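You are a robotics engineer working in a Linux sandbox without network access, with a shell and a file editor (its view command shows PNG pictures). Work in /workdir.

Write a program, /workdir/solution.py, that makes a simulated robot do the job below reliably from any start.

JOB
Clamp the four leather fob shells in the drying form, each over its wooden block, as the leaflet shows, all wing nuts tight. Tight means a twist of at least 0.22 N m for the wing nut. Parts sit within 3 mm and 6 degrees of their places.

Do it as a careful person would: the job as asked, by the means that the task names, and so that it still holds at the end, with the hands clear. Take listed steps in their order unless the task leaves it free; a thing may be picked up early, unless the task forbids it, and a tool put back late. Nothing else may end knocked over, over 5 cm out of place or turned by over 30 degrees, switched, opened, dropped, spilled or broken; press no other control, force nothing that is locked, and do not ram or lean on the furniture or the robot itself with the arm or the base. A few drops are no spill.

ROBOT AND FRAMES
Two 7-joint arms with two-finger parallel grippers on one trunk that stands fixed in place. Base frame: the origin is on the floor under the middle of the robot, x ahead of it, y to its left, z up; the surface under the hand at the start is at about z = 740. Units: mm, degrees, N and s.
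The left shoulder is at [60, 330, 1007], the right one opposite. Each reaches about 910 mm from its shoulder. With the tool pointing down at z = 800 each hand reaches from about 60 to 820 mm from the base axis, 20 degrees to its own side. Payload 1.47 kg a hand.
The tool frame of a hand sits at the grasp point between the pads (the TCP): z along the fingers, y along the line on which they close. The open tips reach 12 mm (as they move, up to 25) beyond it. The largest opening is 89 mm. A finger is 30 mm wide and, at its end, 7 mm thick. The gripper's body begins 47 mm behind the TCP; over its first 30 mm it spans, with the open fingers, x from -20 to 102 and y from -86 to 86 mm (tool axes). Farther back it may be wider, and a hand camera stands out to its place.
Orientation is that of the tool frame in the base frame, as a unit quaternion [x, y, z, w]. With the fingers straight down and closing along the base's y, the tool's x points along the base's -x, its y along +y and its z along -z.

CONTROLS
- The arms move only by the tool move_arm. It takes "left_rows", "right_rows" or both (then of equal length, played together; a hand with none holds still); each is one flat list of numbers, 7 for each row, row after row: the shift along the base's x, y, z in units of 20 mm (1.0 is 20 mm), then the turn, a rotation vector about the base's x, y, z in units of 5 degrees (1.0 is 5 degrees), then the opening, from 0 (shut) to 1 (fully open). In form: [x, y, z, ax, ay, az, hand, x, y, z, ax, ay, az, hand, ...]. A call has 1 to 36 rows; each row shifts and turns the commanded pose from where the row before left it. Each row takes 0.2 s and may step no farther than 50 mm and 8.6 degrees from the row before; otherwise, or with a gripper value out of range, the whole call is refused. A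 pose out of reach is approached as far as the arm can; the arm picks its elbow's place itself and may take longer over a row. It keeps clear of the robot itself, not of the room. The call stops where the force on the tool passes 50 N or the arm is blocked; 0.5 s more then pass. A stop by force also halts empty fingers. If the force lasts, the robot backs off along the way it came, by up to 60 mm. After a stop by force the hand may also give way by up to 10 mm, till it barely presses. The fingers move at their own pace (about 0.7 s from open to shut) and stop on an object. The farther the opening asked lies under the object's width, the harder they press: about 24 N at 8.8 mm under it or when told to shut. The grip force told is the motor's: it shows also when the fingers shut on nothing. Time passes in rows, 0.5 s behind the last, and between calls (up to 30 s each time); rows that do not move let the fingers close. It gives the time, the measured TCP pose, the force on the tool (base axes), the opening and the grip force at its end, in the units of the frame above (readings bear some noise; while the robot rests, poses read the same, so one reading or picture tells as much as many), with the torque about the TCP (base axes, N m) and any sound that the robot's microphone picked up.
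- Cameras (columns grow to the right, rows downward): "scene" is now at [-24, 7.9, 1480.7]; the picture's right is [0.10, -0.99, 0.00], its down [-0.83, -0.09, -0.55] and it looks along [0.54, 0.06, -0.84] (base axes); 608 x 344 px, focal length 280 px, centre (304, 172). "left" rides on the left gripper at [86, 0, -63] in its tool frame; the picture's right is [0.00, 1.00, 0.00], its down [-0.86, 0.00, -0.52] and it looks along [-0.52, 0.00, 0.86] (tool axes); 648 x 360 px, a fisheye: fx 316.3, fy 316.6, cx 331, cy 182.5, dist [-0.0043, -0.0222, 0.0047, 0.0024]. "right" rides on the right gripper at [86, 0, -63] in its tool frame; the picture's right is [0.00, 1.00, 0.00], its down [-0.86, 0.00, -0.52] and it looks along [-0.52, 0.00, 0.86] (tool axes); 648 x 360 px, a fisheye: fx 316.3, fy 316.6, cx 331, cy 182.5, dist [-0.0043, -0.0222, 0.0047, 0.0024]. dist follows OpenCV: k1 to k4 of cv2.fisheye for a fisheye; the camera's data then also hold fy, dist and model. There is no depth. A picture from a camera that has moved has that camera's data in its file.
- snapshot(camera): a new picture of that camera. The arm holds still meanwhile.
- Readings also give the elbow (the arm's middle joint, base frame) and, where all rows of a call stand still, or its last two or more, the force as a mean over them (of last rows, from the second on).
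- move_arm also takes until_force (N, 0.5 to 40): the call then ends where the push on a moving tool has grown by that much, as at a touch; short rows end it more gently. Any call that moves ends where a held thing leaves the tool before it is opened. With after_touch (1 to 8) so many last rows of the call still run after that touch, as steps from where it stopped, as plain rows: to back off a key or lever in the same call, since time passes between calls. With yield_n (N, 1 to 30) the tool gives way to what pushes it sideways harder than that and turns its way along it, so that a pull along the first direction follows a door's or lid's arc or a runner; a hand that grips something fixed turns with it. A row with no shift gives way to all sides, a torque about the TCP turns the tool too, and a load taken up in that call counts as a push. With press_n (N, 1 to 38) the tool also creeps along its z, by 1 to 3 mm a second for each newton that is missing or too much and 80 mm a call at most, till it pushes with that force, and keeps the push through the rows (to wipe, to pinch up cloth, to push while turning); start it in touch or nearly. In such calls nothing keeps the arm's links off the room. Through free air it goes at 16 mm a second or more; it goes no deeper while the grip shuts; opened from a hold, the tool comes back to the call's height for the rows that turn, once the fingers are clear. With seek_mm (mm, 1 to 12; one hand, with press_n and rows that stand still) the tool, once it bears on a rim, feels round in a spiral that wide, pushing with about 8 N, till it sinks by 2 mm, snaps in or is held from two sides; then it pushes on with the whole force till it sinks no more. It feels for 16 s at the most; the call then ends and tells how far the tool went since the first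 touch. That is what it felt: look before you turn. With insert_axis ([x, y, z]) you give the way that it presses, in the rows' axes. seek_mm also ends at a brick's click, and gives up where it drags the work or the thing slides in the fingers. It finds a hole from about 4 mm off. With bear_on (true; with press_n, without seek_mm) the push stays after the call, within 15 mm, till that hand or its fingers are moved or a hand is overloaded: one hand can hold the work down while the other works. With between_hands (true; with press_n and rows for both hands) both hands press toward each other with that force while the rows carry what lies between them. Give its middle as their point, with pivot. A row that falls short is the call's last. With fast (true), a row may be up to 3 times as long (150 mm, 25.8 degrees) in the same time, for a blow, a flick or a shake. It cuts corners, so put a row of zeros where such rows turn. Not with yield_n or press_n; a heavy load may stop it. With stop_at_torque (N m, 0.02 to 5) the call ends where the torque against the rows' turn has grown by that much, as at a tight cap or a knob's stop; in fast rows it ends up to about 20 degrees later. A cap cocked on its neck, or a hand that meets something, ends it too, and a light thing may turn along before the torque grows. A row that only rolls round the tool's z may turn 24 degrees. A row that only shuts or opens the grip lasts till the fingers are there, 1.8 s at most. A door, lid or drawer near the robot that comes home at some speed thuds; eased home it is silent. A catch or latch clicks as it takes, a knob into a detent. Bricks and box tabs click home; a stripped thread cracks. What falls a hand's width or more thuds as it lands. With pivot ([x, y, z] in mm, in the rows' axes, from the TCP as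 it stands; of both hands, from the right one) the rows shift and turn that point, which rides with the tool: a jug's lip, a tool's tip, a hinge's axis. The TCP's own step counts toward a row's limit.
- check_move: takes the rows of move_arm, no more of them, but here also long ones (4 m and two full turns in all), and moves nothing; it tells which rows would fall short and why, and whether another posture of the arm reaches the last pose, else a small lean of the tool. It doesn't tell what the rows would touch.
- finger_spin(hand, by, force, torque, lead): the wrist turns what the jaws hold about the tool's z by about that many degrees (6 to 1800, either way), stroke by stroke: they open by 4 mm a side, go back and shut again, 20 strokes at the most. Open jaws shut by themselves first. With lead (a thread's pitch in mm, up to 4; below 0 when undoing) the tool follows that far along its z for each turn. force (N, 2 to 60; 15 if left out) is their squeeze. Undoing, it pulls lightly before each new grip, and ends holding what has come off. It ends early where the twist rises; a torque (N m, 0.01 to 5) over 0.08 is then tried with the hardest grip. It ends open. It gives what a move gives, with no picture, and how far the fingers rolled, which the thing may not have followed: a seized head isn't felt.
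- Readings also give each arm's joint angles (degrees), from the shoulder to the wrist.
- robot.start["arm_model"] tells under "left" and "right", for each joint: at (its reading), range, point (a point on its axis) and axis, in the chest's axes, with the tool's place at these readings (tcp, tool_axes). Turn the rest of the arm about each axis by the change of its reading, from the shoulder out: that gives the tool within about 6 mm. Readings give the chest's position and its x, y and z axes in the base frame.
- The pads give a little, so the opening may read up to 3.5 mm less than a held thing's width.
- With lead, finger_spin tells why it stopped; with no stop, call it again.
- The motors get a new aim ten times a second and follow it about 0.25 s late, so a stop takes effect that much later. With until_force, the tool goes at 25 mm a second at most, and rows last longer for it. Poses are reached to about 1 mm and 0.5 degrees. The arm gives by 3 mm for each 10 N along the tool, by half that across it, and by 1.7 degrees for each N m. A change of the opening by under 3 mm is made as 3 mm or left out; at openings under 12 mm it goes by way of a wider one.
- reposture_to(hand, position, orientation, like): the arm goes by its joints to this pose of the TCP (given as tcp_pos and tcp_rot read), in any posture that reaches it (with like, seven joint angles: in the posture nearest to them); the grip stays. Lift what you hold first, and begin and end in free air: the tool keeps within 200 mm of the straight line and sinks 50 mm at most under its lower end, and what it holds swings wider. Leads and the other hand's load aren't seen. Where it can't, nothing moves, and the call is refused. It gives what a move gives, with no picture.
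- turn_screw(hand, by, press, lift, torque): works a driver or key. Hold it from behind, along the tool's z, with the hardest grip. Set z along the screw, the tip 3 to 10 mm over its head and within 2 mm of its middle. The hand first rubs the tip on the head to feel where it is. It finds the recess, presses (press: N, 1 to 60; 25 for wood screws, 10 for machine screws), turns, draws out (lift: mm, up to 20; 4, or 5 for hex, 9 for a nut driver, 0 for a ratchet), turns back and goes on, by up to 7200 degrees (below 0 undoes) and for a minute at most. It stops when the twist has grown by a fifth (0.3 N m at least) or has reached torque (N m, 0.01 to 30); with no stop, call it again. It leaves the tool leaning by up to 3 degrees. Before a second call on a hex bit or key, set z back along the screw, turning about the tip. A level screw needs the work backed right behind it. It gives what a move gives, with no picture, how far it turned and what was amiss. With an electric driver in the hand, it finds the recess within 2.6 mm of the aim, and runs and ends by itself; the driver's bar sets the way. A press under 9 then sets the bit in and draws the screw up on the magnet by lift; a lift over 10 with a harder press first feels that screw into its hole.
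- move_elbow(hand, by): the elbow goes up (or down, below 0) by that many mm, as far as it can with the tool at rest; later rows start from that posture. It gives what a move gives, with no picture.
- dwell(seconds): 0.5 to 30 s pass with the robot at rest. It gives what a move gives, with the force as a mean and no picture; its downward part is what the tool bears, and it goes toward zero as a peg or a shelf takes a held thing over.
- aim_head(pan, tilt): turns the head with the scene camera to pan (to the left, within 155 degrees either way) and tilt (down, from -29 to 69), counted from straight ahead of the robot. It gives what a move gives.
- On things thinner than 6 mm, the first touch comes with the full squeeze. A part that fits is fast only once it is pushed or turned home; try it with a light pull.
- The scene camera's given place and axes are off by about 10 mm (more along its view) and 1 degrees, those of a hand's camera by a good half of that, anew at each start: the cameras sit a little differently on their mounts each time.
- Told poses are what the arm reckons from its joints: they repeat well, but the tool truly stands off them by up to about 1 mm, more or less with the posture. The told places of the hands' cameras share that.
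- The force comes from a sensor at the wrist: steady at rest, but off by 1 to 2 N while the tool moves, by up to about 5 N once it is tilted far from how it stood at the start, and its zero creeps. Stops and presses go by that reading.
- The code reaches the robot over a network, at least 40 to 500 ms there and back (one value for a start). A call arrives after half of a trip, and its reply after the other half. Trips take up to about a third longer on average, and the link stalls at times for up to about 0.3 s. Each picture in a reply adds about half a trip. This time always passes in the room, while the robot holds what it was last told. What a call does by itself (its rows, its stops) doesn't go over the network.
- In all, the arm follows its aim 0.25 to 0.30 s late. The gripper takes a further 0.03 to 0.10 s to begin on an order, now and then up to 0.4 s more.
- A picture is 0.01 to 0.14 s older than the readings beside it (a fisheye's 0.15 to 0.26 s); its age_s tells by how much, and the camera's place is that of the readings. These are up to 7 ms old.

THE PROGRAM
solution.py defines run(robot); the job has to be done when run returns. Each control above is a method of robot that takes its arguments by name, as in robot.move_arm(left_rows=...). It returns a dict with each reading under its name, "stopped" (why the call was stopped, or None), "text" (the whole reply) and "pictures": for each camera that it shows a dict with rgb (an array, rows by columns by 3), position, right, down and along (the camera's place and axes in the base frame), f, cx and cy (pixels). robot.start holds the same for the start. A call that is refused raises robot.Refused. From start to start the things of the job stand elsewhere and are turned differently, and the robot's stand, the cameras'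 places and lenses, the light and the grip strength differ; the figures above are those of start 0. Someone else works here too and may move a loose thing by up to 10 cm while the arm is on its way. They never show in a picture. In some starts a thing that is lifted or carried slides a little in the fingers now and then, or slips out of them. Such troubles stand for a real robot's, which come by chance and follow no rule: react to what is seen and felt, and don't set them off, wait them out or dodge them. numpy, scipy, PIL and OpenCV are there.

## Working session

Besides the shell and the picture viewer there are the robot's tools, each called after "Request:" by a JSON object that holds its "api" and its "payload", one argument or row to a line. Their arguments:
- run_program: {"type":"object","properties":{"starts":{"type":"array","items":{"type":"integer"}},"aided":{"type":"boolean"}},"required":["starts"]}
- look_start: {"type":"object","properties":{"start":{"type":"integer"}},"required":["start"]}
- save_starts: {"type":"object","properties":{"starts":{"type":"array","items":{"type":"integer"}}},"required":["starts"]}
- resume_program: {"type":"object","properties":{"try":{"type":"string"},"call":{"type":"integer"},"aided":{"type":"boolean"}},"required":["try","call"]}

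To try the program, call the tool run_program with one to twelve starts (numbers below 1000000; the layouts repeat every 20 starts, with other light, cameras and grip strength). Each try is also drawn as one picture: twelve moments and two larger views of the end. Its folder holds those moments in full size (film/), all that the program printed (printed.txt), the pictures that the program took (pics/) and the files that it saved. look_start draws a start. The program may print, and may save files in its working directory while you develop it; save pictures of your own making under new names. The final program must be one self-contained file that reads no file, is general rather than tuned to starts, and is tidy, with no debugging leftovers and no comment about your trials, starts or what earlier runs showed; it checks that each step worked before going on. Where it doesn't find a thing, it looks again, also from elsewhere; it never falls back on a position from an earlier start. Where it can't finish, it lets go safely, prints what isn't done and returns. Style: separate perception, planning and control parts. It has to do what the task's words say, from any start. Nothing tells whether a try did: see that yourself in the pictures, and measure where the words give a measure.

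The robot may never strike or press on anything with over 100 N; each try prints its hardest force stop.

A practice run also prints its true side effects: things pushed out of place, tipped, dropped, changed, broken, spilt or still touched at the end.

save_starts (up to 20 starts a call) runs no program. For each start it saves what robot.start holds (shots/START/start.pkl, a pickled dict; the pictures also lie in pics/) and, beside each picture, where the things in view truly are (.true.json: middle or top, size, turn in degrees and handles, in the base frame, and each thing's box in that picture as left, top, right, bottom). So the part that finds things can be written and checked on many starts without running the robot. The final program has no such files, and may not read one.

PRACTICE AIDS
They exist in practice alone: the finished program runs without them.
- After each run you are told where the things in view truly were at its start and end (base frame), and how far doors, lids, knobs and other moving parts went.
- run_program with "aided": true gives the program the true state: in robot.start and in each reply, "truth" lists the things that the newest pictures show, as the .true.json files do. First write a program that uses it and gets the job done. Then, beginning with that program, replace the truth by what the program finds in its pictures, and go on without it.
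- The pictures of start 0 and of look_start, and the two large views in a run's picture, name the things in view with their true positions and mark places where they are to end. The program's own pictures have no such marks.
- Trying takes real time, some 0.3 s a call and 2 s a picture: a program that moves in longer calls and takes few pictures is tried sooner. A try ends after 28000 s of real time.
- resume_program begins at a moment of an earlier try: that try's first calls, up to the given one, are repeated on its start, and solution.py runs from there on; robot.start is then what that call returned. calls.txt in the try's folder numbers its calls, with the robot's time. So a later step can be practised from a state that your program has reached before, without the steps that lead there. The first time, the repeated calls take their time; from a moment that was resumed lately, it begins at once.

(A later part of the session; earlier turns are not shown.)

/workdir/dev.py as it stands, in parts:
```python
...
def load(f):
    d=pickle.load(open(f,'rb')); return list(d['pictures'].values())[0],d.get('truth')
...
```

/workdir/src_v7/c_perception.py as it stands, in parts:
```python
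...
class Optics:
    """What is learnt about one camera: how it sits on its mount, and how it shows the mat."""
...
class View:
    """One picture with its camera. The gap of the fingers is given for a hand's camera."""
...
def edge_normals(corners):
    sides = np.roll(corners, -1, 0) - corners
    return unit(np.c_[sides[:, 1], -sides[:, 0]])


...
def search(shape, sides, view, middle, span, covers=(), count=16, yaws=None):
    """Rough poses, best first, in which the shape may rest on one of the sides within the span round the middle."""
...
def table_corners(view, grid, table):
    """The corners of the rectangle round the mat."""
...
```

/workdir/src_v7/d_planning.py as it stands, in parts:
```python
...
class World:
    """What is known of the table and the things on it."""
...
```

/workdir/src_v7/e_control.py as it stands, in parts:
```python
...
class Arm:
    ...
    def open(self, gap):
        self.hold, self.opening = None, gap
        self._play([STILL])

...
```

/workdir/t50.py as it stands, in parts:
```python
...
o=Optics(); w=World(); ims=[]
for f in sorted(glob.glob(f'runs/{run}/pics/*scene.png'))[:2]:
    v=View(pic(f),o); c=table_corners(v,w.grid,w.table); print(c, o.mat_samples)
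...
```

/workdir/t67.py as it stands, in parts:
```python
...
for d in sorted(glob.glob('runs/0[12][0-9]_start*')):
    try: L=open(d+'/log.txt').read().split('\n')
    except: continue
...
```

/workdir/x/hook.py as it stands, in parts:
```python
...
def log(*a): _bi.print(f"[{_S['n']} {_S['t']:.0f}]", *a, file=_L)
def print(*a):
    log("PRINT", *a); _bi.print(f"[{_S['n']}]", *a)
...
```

```bash
cd /workdir; grep -E "^\[(88[4-9]|89[0-9]|90[01]) " runs/022_start149/log.txt | grep "   \. " | cut -c1-215; cat > t68.py <<'EOF'
from lib import *
import re
for d in sorted(glob.glob('runs/022_*')):
    f=sorted(glob.glob(d+'/pics/*scene.png'))[1]; p=json.load(open(f[:-4]+'.json')); p['rgb']=cv2.imread(f)[...,::-1].copy()
    w=World(); c=table_corners(View(p,Optics()),w.grid,740); n=edge_normals(c); n*=np.sign(((c-c.mean(0))*n).sum(1,keepdims=True)); k=n[:,1].argmin()
    E=[];ctx=''
    for l in open(d+'/log.txt'):
        if '==' in l: ctx=l.split('==')[1].split()[0]
        m=re.search(r'^\[(\d+) .*   \. (\S+) r (\d+) .* el \[([^]]*)\] sw (\S+)',l)
        if m: e=np.array(m[4].split(),float); E.append((round(-(e[:2]-c[k])@n[k]),int(m[1]),ctx,m[2],int(m[5]),int(e[2])))
    print(d[9:],sorted(E)[:4])
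EOF
python3 t68.py
```

```text
[884 1466]    . move_arm r 12  [ 614.  -239.7  815.3] tw 15.7 ln 0.2 gap 89.0 F [0.3, 0.5, -0.4] T [-0.07, 0.08, 0.02] q [  4  28   6 106  -4  46 -13] el [ 242 -312 1241] sw 12 
[885 1469]    . move_arm r 12  [ 580.2 -250.7  817.8] tw 102.3 ln 0.4 gap 89.0 F [0.2, 0.5, -0.4] T [-0.09, 0.06, 0.03] q [-12  23  21 115 -12  44 -94] el [ 221 -343 1257] sw 37 
[886 1469]    . snapshot right
[887 1471]    . move_arm r 3  [ 649.4 -223.8  818.3] tw 100.6 ln 0.3 gap 89.0 F [0.3, 0.5, -0.5] T [-0.07, 0.07, 0.02] q [ -6  36  20  94 -15  52 -92] el [ 273 -335 1215] sw 43 
[888 1471]    . snapshot right
[889 1474]    . move_arm r 4  [ 643.6 -211.7  787. ] tw 98.9 ln 0.1 gap 53.8 F [0.1, 0.3, -0.2] T [-0.05, 0.05, 0.03] q [ -5  38  19  96 -16  48 -89] el [ 281 -331 1207] sw 45 
[890 1476]    . move_arm r 8 {'until_force': 5} [ 642.5 -212.2  764.6] tw 98.9 ln 0.1 gap 53.8 F [0.0, 0.2, -0.3] T [-0.04, 0.03, 0.02] q [ -4  40  18  97 -17  45 -89] el [ 288 -331 1198] sw 46 
[891 1477]    . move_arm r 1  [ 642.5 -211.7  764.6] tw 98.9 ln 0.1 gap 37.1 F [0.0, 0.4, -0.4] T [-0.04, 0.02, 0.03] q [ -4  40  18  97 -17  46 -88] el [ 288 -330 1198] sw 45 
[892 1479]    . move_arm r 3  [ 642.7 -211.8  789.7] tw 98.9 ln 0.1 gap 37.1 F [0.0, 0.6, -0.7] T [-0.09, 0.02, 0.02] q [ -5  38  19  97 -16  48 -89] el [ 279 -331 1208] sw 44 
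[893 1482]    . move_arm r 12  [ 685.6 -226.6  790. ] tw 82.5 ln 59.7 gap 37.1 F [-0.3, -0.5, 0.2] T [-0.06, -0.02, 0.0] q [ -36   65   42   78   24   61 -116] el [ 310 -465 1096] sw 90 stopped in row 10 (right hand
[894 1483]    . move_elbo r 0 {'hand': 'right', 'by': 150} [ 686.4 -228.4  790.6] tw 82.6 ln 59.6 gap 36.8 F [-0.1, -0.6, -0.1] T [-0.02, 0.0, 0.02] q [ -20   58   18   76   47   70 -126] el [ 323 -409 1122] sw 32 
[895 1486]    . move_arm r 11  [ 572.6 -246.7  930.5] tw 82.4 ln 0.3 gap 36.5 F [0.3, 0.6, -0.6] T [-0.09, 0.07, 0.03] q [  6  11   3 109   0  59 -82] el [ 167 -316 1284] sw 3 
[896 1488]    . reposture r 0 {'hand': 'right'} [ 398.4 -421.1  980.1] tw 0.2 ln 0.2 gap 36.5 F [0.0, 0.4, -0.7] T [-0.06, 0.02, 0.03] q [-15 -24   0 138   0  66   0] el [  -7 -312 1297] sw -0 
[897 1491]    . move_arm r 12  [ 543.7 -324.5  881.9] tw 40.4 ln 32.2 gap 36.5 F [-0.2, -0.1, -0.7] T [0.01, -0.04, -0.03] q [ 13   0 -17 139  55  28 -91] el [ 114 -333 1300] sw -8 
[898 1494]    . move_arm r 11  [ 689.4 -229.8  782.5] tw 81.0 ln 64.5 gap 36.5 F [-0.3, -0.7, 0.1] T [-0.04, -0.02, -0.02] q [  -6   60   -6   73   69   83 -133] el [ 337 -366 1109] sw -17 
[899 1496]    . move_arm r 6 {'until_force': 3} [ 689.2 -229.7  767.5] tw 80.6 ln 64.6 gap 36.5 F [-0.7, -0.5, 1.9] T [-0.04, 0.01, 0.01] q [  -6   61   -5   73   69   82 -135] el [ 339 -367 1102] sw -17 
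[900 1497]    . move_arm r 1  [ 689.2 -230.7  766.5] tw 80.7 ln 64.6 gap 48.0 F [-0.2, -0.7, 0.2] T [-0.02, 0.0, 0.01] q [  -7   61   -5   73   69   82 -135] el [ 340 -367 1102] sw -18 
[901 1499]    . move_arm r 5  [ 689.2 -230.9  811.9] tw 80.7 ln 64.6 gap 48.0 F [-0.2, -0.4, 0.0] T [-0.02, -0.01, 0.0] q [  -7   56   -5   76   68   83 -132] el [ 329 -367 1130] sw -16 
start1005 [(253, 443, 'examine', 'move_arm', 25, 1211), (253, 444, 'examine', 'move_arm', 56, 1240), (274, 548, 'examine', 'move_arm', -12, 1197), (278, 445, 'examine', 'move_elbo', 31, 1244)]
start1014 [(158, 13, '', 'move_arm', 108, 1260), (192, 14, '', 'move_elbo', 68, 1275), (202, 33, 'survey', 'reposture', 0, 1296), (205, 2, '', 'reposture', -3, 1296)]
start1052 [(315, 576, 'take', 'move_arm', 19, 1200), (315, 577, 'take', 'move_arm', 19, 1200), (316, 575, 'take', 'move_arm', 20, 1207), (318, 578, 'take', 'move_arm', 18, 1211)]
start123 [(141, 541, 'put_down', 'move_arm', 65, 1196), (141, 542, 'recover', 'move_arm', 65, 1197), (146, 543, 'recover', 'move_arm', 62, 1214), (164, 567, 'take', 'move_arm', 65, 1255)]
start124 [(185, 14, '', 'move_arm', 92, 1266), (185, 582, 'examine', 'move_arm', 21, 1303), (212, 258, 'examine', 'reposture', 1, 1296), (212, 423, 'screw', 'reposture', 1, 1296)]
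start129 [(143, 497, 'put_down', 'move_arm', 67, 1097), (190, 500, 'put_down', 'move_arm', 18, 1100), (191, 499, 'put_down', 'move_arm', 17, 1102), (191, 501, 'put_down', 'move_arm', 19, 1128)]
start130 [(278, 588, 'take', 'move_arm', -2, 1209), (278, 589, 'take', 'move_arm', -2, 1209), (278, 590, 'take', 'move_arm', 1, 1218), (281, 587, 'take', 'move_arm', -2, 1216)]
start134 [(191, 353, 'examine', 'move_arm', 28, 1268), (201, 14, '', 'move_arm', 64, 1279), (203, 510, 'examine', 'move_arm', 4, 1241), (203, 616, 'examine', 'move_arm', -3, 1294)]
start135 [(248, 584, 'take', 'move_arm', 24, 1146), (248, 585, 'take', 'move_arm', 24, 1146), (251, 586, 'take', 'move_arm', 23, 1155), (252, 583, 'take', 'move_arm', 20, 1155)]
start138 [(248, 499, 'take', 'move_arm', 44, 1241), (248, 500, 'take', 'move_arm', 44, 1241), (252, 494, 'examine', 'move_arm', 44, 1220), (252, 496, 'examine', 'move_arm', 39, 1258)]
start142 [(189, 278, 'survey', 'move_arm', 29, 1213), (189, 759, 'examine', 'move_arm', 68, 1237), (191, 761, 'take', 'move_arm', 73, 1229), (191, 762, 'take', 'move_arm', 74, 1220)]
start149 [(123, 893, 'put_down', 'move_arm', 90, 1096), (165, 806, 'put_down', 'move_arm', 41, 1101), (165, 807, 'put_down', 'move_arm', 41, 1101), (165, 808, 'put_down', 'move_arm', 43, 1129)]
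```

```bash
cd /workdir; grep -E "^\[(30[5-9]|31[0-9]|32[0-9]|33[0-9]|34[0-5]) " runs/022_start134/log.txt | cut -c1-235
```

```text
[305 536]    . move_arm l 6  [615.4  98.2 922.9] tw 81.9 ln 15.1 gap 88.4 F [0.2, 0.6, -1.5] T [-0.05, -0.01, -0.01] q [ 28  27   0  89 -17  64  94] el [ 219  246 1244] sw 3 
[306 536]    . snapshot left
[306 536] form True [-0.9 -0.6 -0.1  0. ] [612.1  92.2 756.6] yaw -90.8 tilt 0.0 q0.97 v0.83
[306 536] home True washer [ 0.2  0.5 -0.1 -0.1  0.   0.2] m0.78 
[306 536] home True washer [ 0.9  0.7 -0.   0.1  0.2 -0. ] m0.58 
[306 536] home True washer [ 0.9  0.8 -0.6 -0.  -0.1 -0.3] m0.82 
[306 536] == install washer [108.  45.] real 1256
[306 536] == survey [612.1  92.2 756.6]
[307 538]    . move_arm l 5  [611.3 102.9 964.9] tw 111.9 ln 17.9 gap 88.4 F [0.6, 0.8, -1.4] T [-0.07, 0.08, 0.01] q [ 32  33  -5  73 -13  83 120] el [ 233  227 1226] sw -7 
[308 538]    . snapshot left
[308 538] bias [-0.15, 0.14, 0.32, -0.04, 0.07, 0.21]
[308 538] spot 
[308 538] spot washer [569. 200. 776.] t34 m0.79; washer [658. 198. 776.] t33 m0.76; washer [660. -15. 781.] t62 m0.56
[308 538] == survey [610.6  -7.8 756.7]
[309 542]    . move_arm l 12  [611.6  38.3 965.1] tw 23.8 ln 18.3 gap 88.4 F [-0.7, -0.8, -1.4] T [0.07, -0.16, 0.02] q [ 21  18  10  99 -15  47  35] el [ 189  270 1268] sw 15 
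[310 545]    . move_arm l 12  [611.7 -19.5 964.7] tw -57.4 ln 18.1 gap 88.4 F [-1.2, -0.6, 0.3] T [0.08, -0.17, 0.04] q [  4  33  32  80  -1  61 -59] el [ 255  287 1227] sw 48 
[310 545] miss [-1.4  1.5  0.1  0.1 -0.1 -0.4]
[311 545]    . snapshot left
[311 545] spot 
[311 545] spot washer [656. -17. 774.] t42 m0.78; washer [567. -16. 775.] t36 m0.74
[311 545] == examine washer [108.  45.] real 1265
[311 545] grasp right [657.1 -15.8 794.1] tw -142 ln 18 cr 3.3 w 24.2/40 cost 22.5 det 0
[312 548]    . move_arm l 5  [498.6  52.6 930.1] tw -57.3 ln 0.0 gap 88.4 F [-0.3, 0.2, -0.5] T [-0.05, -0.05, -0.01] q [  4  13  30 109  -7  60 -52] el [ 167  295 1282] sw 28 
[313 550]    . reposture l 0 {'hand': 'left'} [375.9 478.2 979.6] tw 0.0 ln 0.3 gap 88.4 F [0.3, 0.2, 0.3] T [-0.04, 0.04, -0.01] q [-25 -24   0 138   0  66   0] el [  -5  300 1296] sw 1 
[314 552]    . move_arm r 8  [ 521.3 -136.5  888.8] tw -74.9 ln 0.1 gap 88.8 F [0.1, 0.3, -0.1] T [-0.03, 0.02, -0.01] q [  5  11  19 117  -4  52  78] el [ 165 -304 1284] sw 16 
[315 555]    . move_arm r 8  [580.6 -16.3 839.7] tw -114.9 ln 0.1 gap 88.8 F [-0.6, 0.6, -0.2] T [-0.1, -0.07, 0.0] q [ 21  35  13  91  -9  55 121] el [ 251 -245 1219] sw 26 
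[316 555]    . snapshot right
[317 556]    . move_arm r 3  [654.8  -8.9 839.5] tw -112.7 ln 0.2 gap 88.8 F [-0.2, 0.0, -0.3] T [0.0, -0.01, 0.0] q [ 22  50  11  65  -9  66 117] el [ 295 -225 1157] sw 19 
[318 556]    . snapshot right
[318 556] identify washer c[656.4 -17.4 774.4] yaw 156.8 tilt 41.7 q0.96 d0.80 v0.48 -> washer c[658.1 -15.5 769.8] yaw 22.7 tilt 3.8 q0.89 d0.95 v0.55 
[318 556] home False washer [-1.   2.5 -1.8 -3.4 -1.6 -6.5] m0.83 
[318 556] grasp right [659.5 -14.9 791.3] tw -125 ln 4 cr 13.5 w 24.2/40 cost 20.9 det 0
[318 556] == take real 1275
[319 560]    . move_arm r 5  [659.5 -15.4 803.3] tw -125.1 ln 3.9 gap 40.4 F [-0.4, 0.7, -0.5] T [-0.09, -0.04, 0.01] q [ 23  57   8  58  -6  70 128] el [ 309 -216 1124] sw 13 
[320 562]    . move_arm r 4 {'until_force': 5} [658.4 -14.8 792.5] tw -125.3 ln 3.5 gap 40.8 F [0.2, 0.0, 0.9] T [-0.04, -0.17, 0.02] q [ 24  57   8  59  -7  68 128] el [ 308 -214 1123] sw 13 
[321 563]    . move_arm r 1  [657.6 -13.3 797.4] tw -125.3 ln 3.3 gap 8.0 F [-4.8, -2.0, 8.7] T [-0.06, -0.12, -0.03] q [ 24  56   8  60  -7  68 128] el [ 307 -214 1126] sw 13 
[321 563] SETBACK in take the fingers closed to 8 mm, not 24 mm
[321 563] PRINT Trying again, as the fingers closed to 8 mm, not 24 mm.
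[321 563] == recover washer [108.  45.] real 1316
[322 565]    . move_arm r 1  [657.4 -13.2 797.7] tw -125.4 ln 2.9 gap 19.2 F [0.0, 0.7, 0.3] T [-0.04, -0.01, -0.01] q [ 24  56   8  61  -7  67 129] el [ 305 -214 1130] sw 13 
[323 567]    . move_arm r 5  [657.9 -14.8 836.1] tw -125.2 ln 3.7 gap 19.2 F [-0.6, 0.6, -0.4] T [-0.08, -0.08, 0.0] q [ 24  54   8  57  -6  73 128] el [ 303 -216 1136] sw 12 
[323 567] miss [-0.5  1.6  6.6 -0.1 -1.  -0.1]
[324 569]    . move_arm r 8  [636.7  38.6 879.6] tw -84.8 ln 8.8 gap 88.8 F [0.1, 0.3, -0.3] T [-0.04, 0.02, 0.0] q [ 30  52  11  54 -18  76  94] el [ 283 -190 1147] sw 17 
[325 572]    . move_arm r 7  [615.8  92.3 923.7] tw -44.8 ln 15.2 gap 88.8 F [-0.2, 0.8, -0.1] T [-0.12, -0.03, -0.03] q [ 30  42  17  69 -26  63  60] el [ 255 -201 1191] sw 32 
[325 572] miss [ 0.6 -0.9 -0.5  0.1  0.3  0.1]
[326 572]    . snapshot right
[326 572] form True [ 0.5  1.5 -1.   0.2] [612.6  93.7 755.6] yaw -90.6 tilt 0.0 q0.94 v0.86
[326 572] == survey [659.  -14.7 836.1]
[327 574]    . move_arm r 4  [655.8 -14.6 907.2] tw -57.8 ln 17.9 gap 88.8 F [0.1, 0.3, 0.3] T [-0.03, 0.04, -0.02] q [ 24  38  13  77 -28  60  76] el [ 258 -231 1206] sw 27 
[327 574] miss [-0.5  1.1  0.1  0.1 -0.2 -0.1]
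[328 574]    . snapshot right
[328 574] spot 
[328 574] spot washer [656. -15. 766.] t1 m0.83
[328 574] == examine washer [108.  45.] real 1362
[328 574] grasp right [655.7 -14.7 787.6] tw -89 ln 1 cr 26.3 w 24.2/40 cost 28.7 det 0
[329 578]    . move_arm r 6  [584.9 -44.  831.9] tw -89.8 ln 0.1 gap 88.8 F [-0.1, 0.0, 0.1] T [0.0, -0.01, 0.01] q [ 17  34  14  95 -10  53  96] el [ 251 -258 1223] sw 28 
[330 578]    . snapshot right
[331 580]    . move_arm r 3  [650.6  -7.1 830.8] tw -89.7 ln 0.1 gap 88.8 F [-0.5, 0.2, -0.3] T [-0.03, -0.06, 0.0] q [ 21  50  12  67 -10  64  95] el [ 295 -227 1158] sw 22 
[331 580] miss [ 0.1 -0.6  0.9  0.   0.1 -0. ]
[332 580]    . snapshot right
[332 580] identify washer c[655.9 -14.9 766. ] yaw -1.0 tilt 0.8 q0.98 d0.80 v0.52 -> washer c[657.7 -14.4 768.7] yaw 4.7 tilt 9.1 q0.80 d0.80 v0.55 
[332 580] home False washer [-0.1  1.5 -2.   2.9 -8.6  5.2] m0.70 
[332 580] grasp right [656.2  -9.  793. ] tw -114 ln 10 cr 5.4 w 24.1/40 cost 20.4 det 0
[332 580] == take real 1371
[333 584]    . move_arm r 7  [654.8 -11.2 807.2] tw -113.4 ln 9.9 gap 40.4 F [-0.3, 0.3, 0.1] T [-0.04, -0.02, -0.01] q [ 18  46  12  79   0  50 111] el [ 293 -244 1171] sw 22 
[334 585]    . move_arm r 5 {'until_force': 5} [656.1  -9.7 795.1] tw -113.4 ln 9.4 gap 40.4 F [-0.6, -0.8, 3.2] T [-0.08, 0.01, 0.0] q [ 18  48  11  77  -1  50 111] el [ 297 -240 1163] sw 20 
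[335 587]    . move_arm r 1  [655.3  -8.  795.8] tw -113.6 ln 9.3 gap 23.2 F [-2.0, -0.1, 4.6] T [-0.15, 0.02, -0.02] q [ 19  48  11  77  -1  50 111] el [ 297 -240 1163] sw 21 
[336 588]    . move_arm r 3  [655.6  -9.1 818.1] tw -113.5 ln 9.4 gap 23.2 F [-0.5, 0.4, -0.2] T [-0.06, -0.06, -0.02] q [ 18  46  11  77   0  52 111] el [ 292 -242 1172] sw 21 
[336 588] miss [-0.3  1.1  2.7 -0.1 -0.1 -0. ]
[336 588] == insert washer [108.  45.] real 1457
[337 590]    . move_arm r 5  [656.   -2.4 834. ] tw -119.6 ln 18.4 gap 23.2 F [-0.2, 0.3, 0.0] T [-0.06, -0.02, -0.02] q [ 12  45  17  79   6  50 111] el [ 294 -264 1178] sw 30 
[338 590]    . snapshot right
[338 590] held [ 2.4 -0.4 -0.3 -1.3 -8.6  0.8] q0.95 d0.62 v0.79 [657.2  -5.3 806.5] 
[338 590] form True [ 1.7 -0.9 -0.6  0.3] [614.3  92.8 755.1] yaw -90.3 tilt 0.0 q0.93 v0.61
[338 590] has_washer False washer c[659.5 -16.4 769.7] yaw -0.3 tilt 0.0 q0.13 d0.80 v0.43
[338 590] stud [-0.6 -1.2 -0. ] q0.81 v1.00
[339 592]    . move_arm r 3  [656.9   3.5 833.1] tw -119.0 ln 9.7 gap 23.2 F [-0.8, 0.8, 0.1] T [-0.11, -0.11, -0.03] q [ 19  46  12  74  -1  54 117] el [ 291 -239 1172] sw 21 
[340 592]    . snapshot right
[340 592] bias [-0.94, 0.44, -0.22, 0.05, 0.01, -0.07]
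[340 592] held [ 0.  -0.  -0.   0.1 -1.5  0.1] q0.88 d0.74 v0.80 [658.1  -3.1 806.2] 
[340 592] form True [-0.7  0.3  0.5 -0.2] [613.6  93.  755.5] yaw -90.5 tilt 0.0 q0.92 v0.55
[340 592] has_washer False washer c[657.5 -14.6 770.7] yaw -0.5 tilt 0.2 q0.17 d0.80 v0.46
[340 592] stud [-0.8 -1.2 -0. ] q0.79 v1.00
[341 594]    . move_arm r 4  [654.6  -8.8 818. ] tw -118.2 ln 8.1 gap 23.2 F [-0.5, 0.5, 0.0] T [-0.07, -0.07, -0.02] q [ 19  47  11  76  -2  53 117] el [ 292 -240 1170] sw 21 
[342 595]    . move_arm r 2  [656.8  -9.  819. ] tw -118.6 ln 8.0 gap 23.2 F [-0.1, 0.2, -0.6] T [-0.02, -0.01, -0.01] q [ 19  47  11  74  -1  55 117] el [ 294 -239 1167] sw 20 
[343 596]    . move_arm r 2  [655.5  -8.8 818.7] tw -118.1 ln 8.1 gap 23.2 F [-0.1, 0.2, -0.2] T [-0.02, -0.01, -0.02] q [ 19  47  11  75  -2  54 117] el [ 292 -239 1170] sw 20 
[344 598]    . move_arm r 8 {'until_force': 2.5} [656.4  -9.8 812.1] tw -118.0 ln 8.1 gap 23.2 F [0.1, 0.4, 0.4] T [-0.05, 0.0, -0.01] q [ 19  47  11  76  -2  53 117] el [ 294 -239 1167] sw 20 stopped in row 5 (right hand): the force o
[345 599]    . move_arm r 2 {'press_n': 4} [656.7  -9.3 812. ] tw -118.0 ln 8.1 gap 23.2 F [-1.0, -0.3, 4.1] T [-0.08, 0.02, -0.01] q [ 19  48  11  76  -2  53 117] el [ 294 -239 1167] sw 20 
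```

```bash
cd /workdir; grep -v "   \. " runs/022_start123/log.txt | awk -F'[][ ]' '($2>=80 && $2<=175) || ($2>=530 && $2<=590)' | cut -c1-220; grep -v "   \. " runs/022_start124/log.txt | awk -F'[][ ]' '($2>=108 && $2<=140)' | cut -c1-220
```

```text
[81 187] held [-0.4 -0.  -0.7  0.  -2.7  0.1] q0.95 d0.90 v0.77 [557.1   6.9 767.4] 
[81 187] lower True [ 0.7 -0.7  3.4 -2.5 -0.1  0.1]
[84 190] form True [ 0.2  0.2 -0.3  0.1] [590.2  52.8 756.6] yaw -89.5 tilt 0.0 q0.87 v0.54
[84 190] home True oval block [-0.3 -0.   1.1  0.3  0.5  0.1] m0.93 
[84 190] == install square block [45. 34.] real 342
[84 190] == examine square block [45. 34.] real 342
[84 190] grasp left [526.  305.  768.5] tw 98 ln 8 cr 17.2 w 33.0/49 cost 18.0 det 0
[85 193] miss [-0.3 -0.9  0.5  0.2  0.   0. ]
[87 195] miss [ 0.8  1.  -0.2 -0.3  0.2  0.1]
[88 195] bias [0.42, 0.78, 0.22, 0.03, 0.17, 0.04]
[88 195] identify square block c[524.2 307.4 747.7] yaw 94.4 tilt 8.1 q0.81 d0.98 v1.00 -> square block c[524.6 306.  754. ] yaw 94.9 tilt 0.6 q0.82 d0.97 v1.00 
[88 195] grasp left [524.7 305.8 775.1] tw 98 ln 1 cr 0.0 w 33.0/49 cost 1.1 det 0
[88 195] == take real 348
[92 202] == insert square block [45. 34.] real 354
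[93 204] SETBACK in follow the square block slipped out of the fingers
[93 204] PRINT Trying again, as the square block slipped out of the fingers.
[93 204] == recover square block [45. 34.] real 357
[97 209] bias [0.09, -0.21, -0.0, -0.08, -0.14, 0.15]
[97 209] form True [-0.1 -0.3 -0.8 -0. ] [590.1  52.6 755.8] yaw -89.5 tilt 0.0 q0.92 v0.87
[97 209] == survey [577.3 146.7 873.4]
[99 211] spot square block [559. 214. 746.] t2 m0.97; square block [590. 279. 761.] t95 m0.65; square block [629. 277. 761.] t92 m0.55
[99 211] spot square block [559. 214. 747.] t2 m0.97; square block [556.   9. 759.] t171 m0.50
[99 211] == examine square block [45. 34.] real 367
[99 211] grasp left [559.4 213.6 767.5] tw 109 ln 2 cr 0.0 w 33.0/49 cost 0.9 det 0
[103 217] identify square block c[559.3 214.4 746.4] yaw 96.2 tilt 2.2 q0.99 d0.96 v1.00 -> square block c[559.4 214.7 748.7] yaw 96.2 tilt 0.3 q0.96 d0.95 v1.00 
[103 217] grasp left [559.5 214.6 769.8] tw 109 ln 0 cr 0.0 w 33.0/49 cost 0.9 det 0
[103 217] == take real 372
[107 224] miss [-0.2  1.2 -1.2 -0.1 -0.4 -0. ]
[107 224] == insert square block [45. 34.] real 377
[108 227] miss [ 0.4  0.1  1.3  0.   0.3 -0.2]
[109 227] held [ 0.2 -0.1  0.5 -0.1  0.  -0. ] q0.98 d0.92 v0.67 [623.6   7.8 791.4] 
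[109 227] form True [-0.2  0.1  0.7  0.1] [589.9  52.7 756.5] yaw -89.4 tilt 0.0 q0.84 v0.39
[112 232] held [ 0.1  0.  -0.1 -0.3  0.1  0. ] q0.96 d0.92 v0.67 [625.    8.2 764.4] 
[112 232] lower True [ 0.6  0.2  0.9  0.1 -0.1 -0.2]
[115 235] form True [ 0.1 -0.  -0.3  0. ] [590.   52.7 756.2] yaw -89.4 tilt 0.0 q0.87 v0.34
[115 235] home True square block [-0.1  0.5  0.7  0.1 -0.  -0.3] m0.96 
[115 235] == install oval block [-44.  34.] real 391
[115 235] == examine oval block [-44.  34.] real 391
[115 235] grasp left [593.6 283.5 786.3] tw 95 ln 0 cr 0.0 DRAG [ 5.2 19.3  0. ]
[119 241] identify oval block c[593.6 283.5 754.5] yaw 152.0 tilt 1.1 q0.98 d0.96 v1.00 -> oval block c[593.6 283.7 754.5] yaw 153.0 tilt 1.1 q0.87 d0.97 v1.00 
[119 241] grasp left [601.4 279.8 775.7] tw -22 ln 1 cr 0.0 w 34.8/51 cost 1.6 det 0
[119 241] == take real 397
[124 252] == insert oval block [-44.  34.] real 407
[126 256] held [-0.8 -0.1  0.7 -0.  -1.2 -0. ] q0.94 d0.97 v0.76 [623.8  98.  792.1] 
[126 256] form True [ 0.2  0.5  0.8 -0.1] [590.2  53.1 757. ] yaw -89.5 tilt 0.0 q0.86 v0.39
[129 260] held [ 1.2 -0.1 -0.8  0.4  0.6  0. ] q0.88 d0.97 v0.76 [623.7  97.9 765.1] 
[129 260] lower True [-0.1 -0.7  1.1 -0.3 -0.1  0.2]
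[132 263] form True [-0.5  0.2 -0.3  0. ] [589.7  53.3 756.7] yaw -89.5 tilt 0.0 q0.90 v0.35
[132 263] home True oval block [ 0.9  0.4  1.5  0.1 -0.4  0.2] m0.90 
[132 263] == install square block [-45. -34.] real 421
[132 263] == examine square block [-45. -34.] real 421
[132 263] grasp left [424.7 319.8 775.1] tw -18 ln 0 cr 0.0 w 33.0/49 cost 4.3 det 0
[136 269] identify square block c[424.5 319.8 754. ] yaw 159.9 tilt 0.5 q0.97 d0.97 v1.00 -> square block c[424.5 320.  753.8] yaw 159.9 tilt 1.1 q0.90 d0.95 v1.00 
[136 269] grasp left [424.2 319.6 774.9] tw -18 ln 1 cr 0.0 w 33.0/49 cost 5.5 det 0
[136 269] == take real 426
[137 271] miss [-0.4  1.1 -0.3 -0.   0.2  0.3]
[140 276] == insert square block [-45. -34.] real 433
[141 279] SETBACK in follow the square block slipped out of the fingers
[141 279] PRINT Trying again, as the square block slipped out of the fingers.
[141 279] == recover square block [-45. -34.] real 436
[144 284] miss [-0.8  0.6  0.7  0.1 -0.1  0.1]
[145 284] form True [ 0.4  0.  -0.6  0. ] [590.1  53.3 756.1] yaw -89.5 tilt 0.0 q0.94 v0.57
[145 284] == survey [482.1 221.5 873.7]
[148 292] spot square block [486. 220. 748.] t0 m0.95; square block [381. 253. 760.] t96 m0.49
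[148 292] spot 
[148 292] == examine square block [-45. -34.] real 448
[148 292] grasp left [486.5 219.6 769. ] tw -41 ln 0 cr 2.1 w 33.0/49 cost 5.4 det 0
[150 300] miss [ 0.7 -1.  -0.4  0.1  0.1  0. ]
[153 302] identify square block c[486.4 219.7 747.9] yaw 124.1 tilt 0.4 q0.95 d0.99 v1.00 -> square block c[486.9 219.5 748.7] yaw 124.1 tilt 0.3 q0.92 d0.97 v1.00 
[153 302] grasp left [486.9 219.5 769.8] tw -41 ln 0 cr 0.9 w 33.0/49 cost 2.9 det 0
[153 302] == take real 456
[157 309] == insert square block [-45. -34.] real 465
[159 312] held [ 0.2 -0.1  0.2 -0.1 -0.1 -0.2] q0.97 d0.95 v0.67 [556.3  98.2 791.9] 
[159 312] form True [0.6 0.  0.3 0. ] [590.7  53.4 756.3] yaw -89.5 tilt 0.0 q0.94 v0.22
[164 318] held [ 0.6 -0.  -0.5  0.   0.   0.2] q0.92 d0.97 v0.66 [555.6  97.3 764.6] 
[164 318] lower True [-0.7 -0.8  1.3 -0.4  0.  -0.1]
[167 322] form True [-0.4 -0.1 -0.3  0. ] [590.3  53.3 756. ] yaw -89.4 tilt 0.0 q0.94 v0.20
[167 322] home True square block [ 0.4 -0.4  1.2 -0.   0.1  0. ] m0.96 
[169 324] form True [-0.2 -0.4 -0.4 -0. ] [590.1  52.9 755.7] yaw -89.4 tilt 0.0 q0.94 v0.47
[169 324] home True oval block [ 0.3  0.1  0.5 -0.2  0.8 -0.3] m0.97 
[169 324] home True square block [ 0.   0.2  1.4 -0.5  0.2 -0.3] m0.90 
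[169 324] home True oval block [-0.1  0.1  0.8 -0.  -0.   0.1] m0.93 
[169 324] home True square block [-0.2 -0.1  0.6  0.6  0.  -0. ] m0.96 
[169 324] == complete real 485
[169 324] == install oval shell [ 44. -34.] real 485
[169 324] == examine oval shell [ 44. -34.] real 485
[169 324] grasp left [373.5 422.6 775. ] tw -103 ln 1 cr 0.0 w 40.8/57 cost 5.8 det 0
[170 328] miss [ 1.2 -0.2  0.1 -0.1 -0.2 -0.1]
[172 330] miss [-1.3  0.6 -0.  -0.1 -0.   0.2]
[173 330] identify oval shell c[373.9 413.4 755.5] yaw -86.4 tilt 0.5 q0.90 d0.53 v1.00 -> oval shell c[373.4 413.7 756.5] yaw -88.7 tilt 4.3 q0.84 d0.48 v1.00 
[173 330] grasp left [374.3 423.8 775.5] tw -105 ln 4 cr 0.0 w 40.8/57 cost 2.1 det 0
[173 330] == take real 493
[174 335] miss [ 1.2 -0.  -0.8 -0.   0.3 -0.2]
[533 941] bias [0.09, 0.15, -0.46, -0.04, 0.2, -0.0]
[535 943] identify wing nut c[ 439.6 -341.3  746.9] yaw 58.1 tilt 89.7 q0.91 d0.80 v1.00 -> wing nut c[ 439.9 -341.5  748.4] yaw 58.6 tilt 92.4 q0.73 d0.80 v1.00 
[535 943] grasp right [ 432.3 -336.8  765.1] tw 150 ln 0 cr 6.2 w 38.0/54 cost 90.1 det 1
[535 943] == take real 2466
[536 948] miss [-0.3 -0.9 -0.6  0.1  0.1 -0.3]
[540 955] == put_down wing nut [108. -45.] real 2479
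[541 958] SETBACK in follow the wing nut slipped out of the fingers
[541 958] PRINT Trying again, as the wing nut slipped out of the fingers.
[541 958] == recover wing nut [108. -45.] real 2484
[543 961] == survey [ 578.5 -278.5  843.5]
[546 971] miss [-0.1  1.8 -1.2  0.2  0.4  0.1]
[547 971] spot wing nut [ 502. -312.  749.] t92 m0.79; wing nut [ 686. -418.  757.] t1 m0.70
[547 971] == examine wing nut [108. -45.] real 2498
[547 971] grasp right [ 495.1 -306.6  765.8] tw 141 ln 0 cr 4.6 w 37.6/54 cost 78.2 det 1
[549 979] miss [-0.5 -2.1  1.2  0.1  0.1 -0.2]
[552 981] bias [-0.11, 0.45, -0.52, 0.0, 0.16, 0.18]
[552 981] identify wing nut c[ 502.4 -311.8  749. ] yaw 54.5 tilt 92.0 q0.86 d0.80 v1.00 -> wing nut c[ 502.1 -311.6  748. ] yaw 54.7 tilt 91.8 q0.70 d0.80 v1.00 
[552 981] grasp right [ 494.8 -306.4  764.7] tw 142 ln 0 cr 8.2 w 37.6/54 cost 79.6 det 1
[552 981] == take real 2512
[555 990] SETBACK in take the fingers closed to 28 mm, not 38 mm
[555 990] PRINT Trying again, as the fingers closed to 28 mm, not 38 mm.
[555 990] == recover wing nut [108. -45.] real 2521
[557 994] miss [ 3.2 -1.1  5.4 -0.5  0.  -0.6]
[557 994] == survey [ 494.5 -306.2  810.6]
[560 1003] miss [-0.6  1.   1.8  0.1  0.2  0.3]
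[561 1003] spot wing nut [ 530. -344.  745.] t91 m0.82; wing nut [ 684. -418.  757.] t6 m0.72
[561 1003] == examine wing nut [108. -45.] real 2539
[561 1003] grasp right [ 532.6 -352.5  761.3] tw -73 ln 0 cr 1.6 w 37.7/54 cost 63.1 det 1
[565 1008] identify wing nut c[ 530.4 -343.9  744.6] yaw -165.7 tilt 91.5 q0.89 d0.80 v1.00 -> wing nut c[ 528.8 -344.2  747.2] yaw -165.3 tilt 89.0 q0.71 d0.80 v1.00 
[565 1008] grasp right [ 531.  -352.8  763.5] tw -73 ln 0 cr 0.0 w 37.6/54 cost 61.2 det 1
[565 1008] == take real 2548
[569 1016] miss [ 0.6 -0.7  1.  -0.   0.2 -0. ]
[569 1016] == put_down wing nut [108. -45.] real 2557
[573 1026] == examine wing nut [108. -45.] real 2569
[573 1026] grasp right [ 690.2 -302.5  773.2] tw -95 ln 0 cr 0.0 w 38.0/54 cost 0.2 det 0
[578 1032] identify wing nut c[ 690.2 -302.5  751.9] yaw 177.2 tilt 0.0 q1.00 d1.00 v1.00 -> wing nut c[ 688.2 -293.3  751.1] yaw -1.7 tilt 2.2 q0.78 d0.80 v1.00 
[578 1032] grasp right [ 688.1 -294.1  772.3] tw -95 ln 2 cr 0.0 w 38.0/54 cost 0.0 det 0
[578 1032] == take real 2578
[582 1040] == insert wing nut [108. -45.] real 2585
[584 1044] miss [-0.9  0.5 -0.3 -0.   0.1 -0.1]
[585 1044] held [-0.1  0.2 -0.7 -0.2  0.2  0.7] q0.83 d0.80 v0.81 [541.  -45.6 817.7] 
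[585 1044] form True [-0.1  0.4 -1.1  0. ] [590.1  52.8 756. ] yaw -89.3 tilt 0.0 q0.88 v0.60
[585 1044] stud [ 0.  -0.3 -0. ] q0.67 v1.00
[590 1057] held [-0.1  0.1 -0.3 -0.  -1.7 -0.1] q0.83 d0.80 v0.81 [544.9 -54.9 791.1] 
[590 1057] lower True [-1.5  1.3 -0.   1.   0.3 -0.6]
[108 206] held [ 0.4  0.1 -0.3 -0.4 -0.2  0.2] q0.94 d0.95 v0.77 [667.  144.5 763.8] 
[108 206] lower True [ 0.3  0.5  0.9  0.1 -0.5 -0. ]
[111 208] form True [ 0.3  0.1 -0.2 -0. ] [629.5 101.8 755.8] yaw -94.6 tilt 0.0 q0.89 v0.43
[111 208] home True oval block [-0.4  0.   0.3  0.2 -0.3 -0.2] m0.93 
[111 208] == install square block [-45. -34.] real 367
[111 208] == examine square block [-45. -34.] real 367
[111 208] grasp left [576.7 388.7 775.6] tw 129 ln 2 cr 0.0 w 33.0/49 cost 1.6 det 0
[115 212] identify square block c[576.9 388.1 754.5] yaw 135.6 tilt 1.6 q0.97 d0.90 v1.00 -> square block c[577.5 388.5 754.1] yaw 135.3 tilt 0.4 q0.72 d0.86 v1.00 
[115 212] grasp left [577.5 388.7 775.2] tw 129 ln 0 cr 0.0 w 33.0/49 cost 1.4 det 0
[115 212] == take real 374
[118 220] SETBACK in take the fingers closed to 0 mm, not 33 mm
[118 220] PRINT Trying again, as the fingers closed to 0 mm, not 33 mm.
[118 220] == recover square block [-45. -34.] real 379
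[120 222] == survey [577.6 388.5 820. ]
[122 225] spot square block [521. 393. 751.] t2 m0.81; square block [643. 516. 762.] t89 m0.49
[122 225] == examine square block [-45. -34.] real 386
[122 225] grasp left [521.3 392.6 770.2] tw 35 ln 2 cr 0.0 w 52.0/68 cost 4.3 det 0
[126 230] identify square block c[520.9 393.1 751.1] yaw 133.1 tilt 1.8 q0.83 d0.93 v1.00 -> square block c[522.  393.5 753.1] yaw 133.7 tilt 0.6 q0.88 d0.96 v1.00 
[126 230] grasp left [521.8 393.4 772.2] tw 36 ln 1 cr 0.0 w 52.0/68 cost 4.3 det 0
[126 230] == take real 391
[130 237] == insert square block [-45. -34.] real 399
[132 240] bias [0.78, 0.06, 0.6, -0.02, -0.01, -0.07]
[132 240] held [-0.9  0.   0.1 -0.3 -0.9 -0.1] q0.95 d0.95 v0.74 [599.7 149.2 793.4] 
[132 240] form True [-0.2  0.8 -0.   0.1] [629.4 102.6 755.8] yaw -94.5 tilt 0.0 q0.89 v0.31
[135 244] held [ 0.4  0.  -0.2  0.   0.4  0. ] q0.96 d0.98 v0.74 [599.  150.1 763.6] 
[135 244] lower True [ 0.  -0.1  0.8 -0.3 -0.1  0. ]
[138 247] form True [ 0.  -0.2  0.1 -0.1] [629.4 102.4 755.9] yaw -94.6 tilt 0.0 q0.93 v0.28
[138 247] home True square block [-0.2 -0.1  0.5 -0.1  0.1 -0. ] m0.97 
[140 248] form True [ 0.1  0.4 -0.3  0.1] [629.5 102.8 755.5] yaw -94.5 tilt 0.0 q0.96 v0.43
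[140 248] home True oval block [-0.3 -0.1  0.  -0.1  0.1 -0.3] m0.97 
[140 248] home True square block [-0.1  0.2  0.1  0.5 -0.  -0.2] m0.98 
[140 248] home True oval block [-0.1  0.2  0.8  0.4 -0.   0.1] m0.90 
[140 248] home True square block [-0.4  0.   0.1 -0.2 -0.3  0.2] m0.90 
[140 248] == complete real 414
[140 248] == install oval shell [ 44. -34.] real 414
[140 248] == examine oval shell [ 44. -34.] real 414
[140 248] grasp left [576.5 626.6 770.3] tw 44 ln 2 cr 0.0 w 40.8/57 cost 0.3 det 0
```

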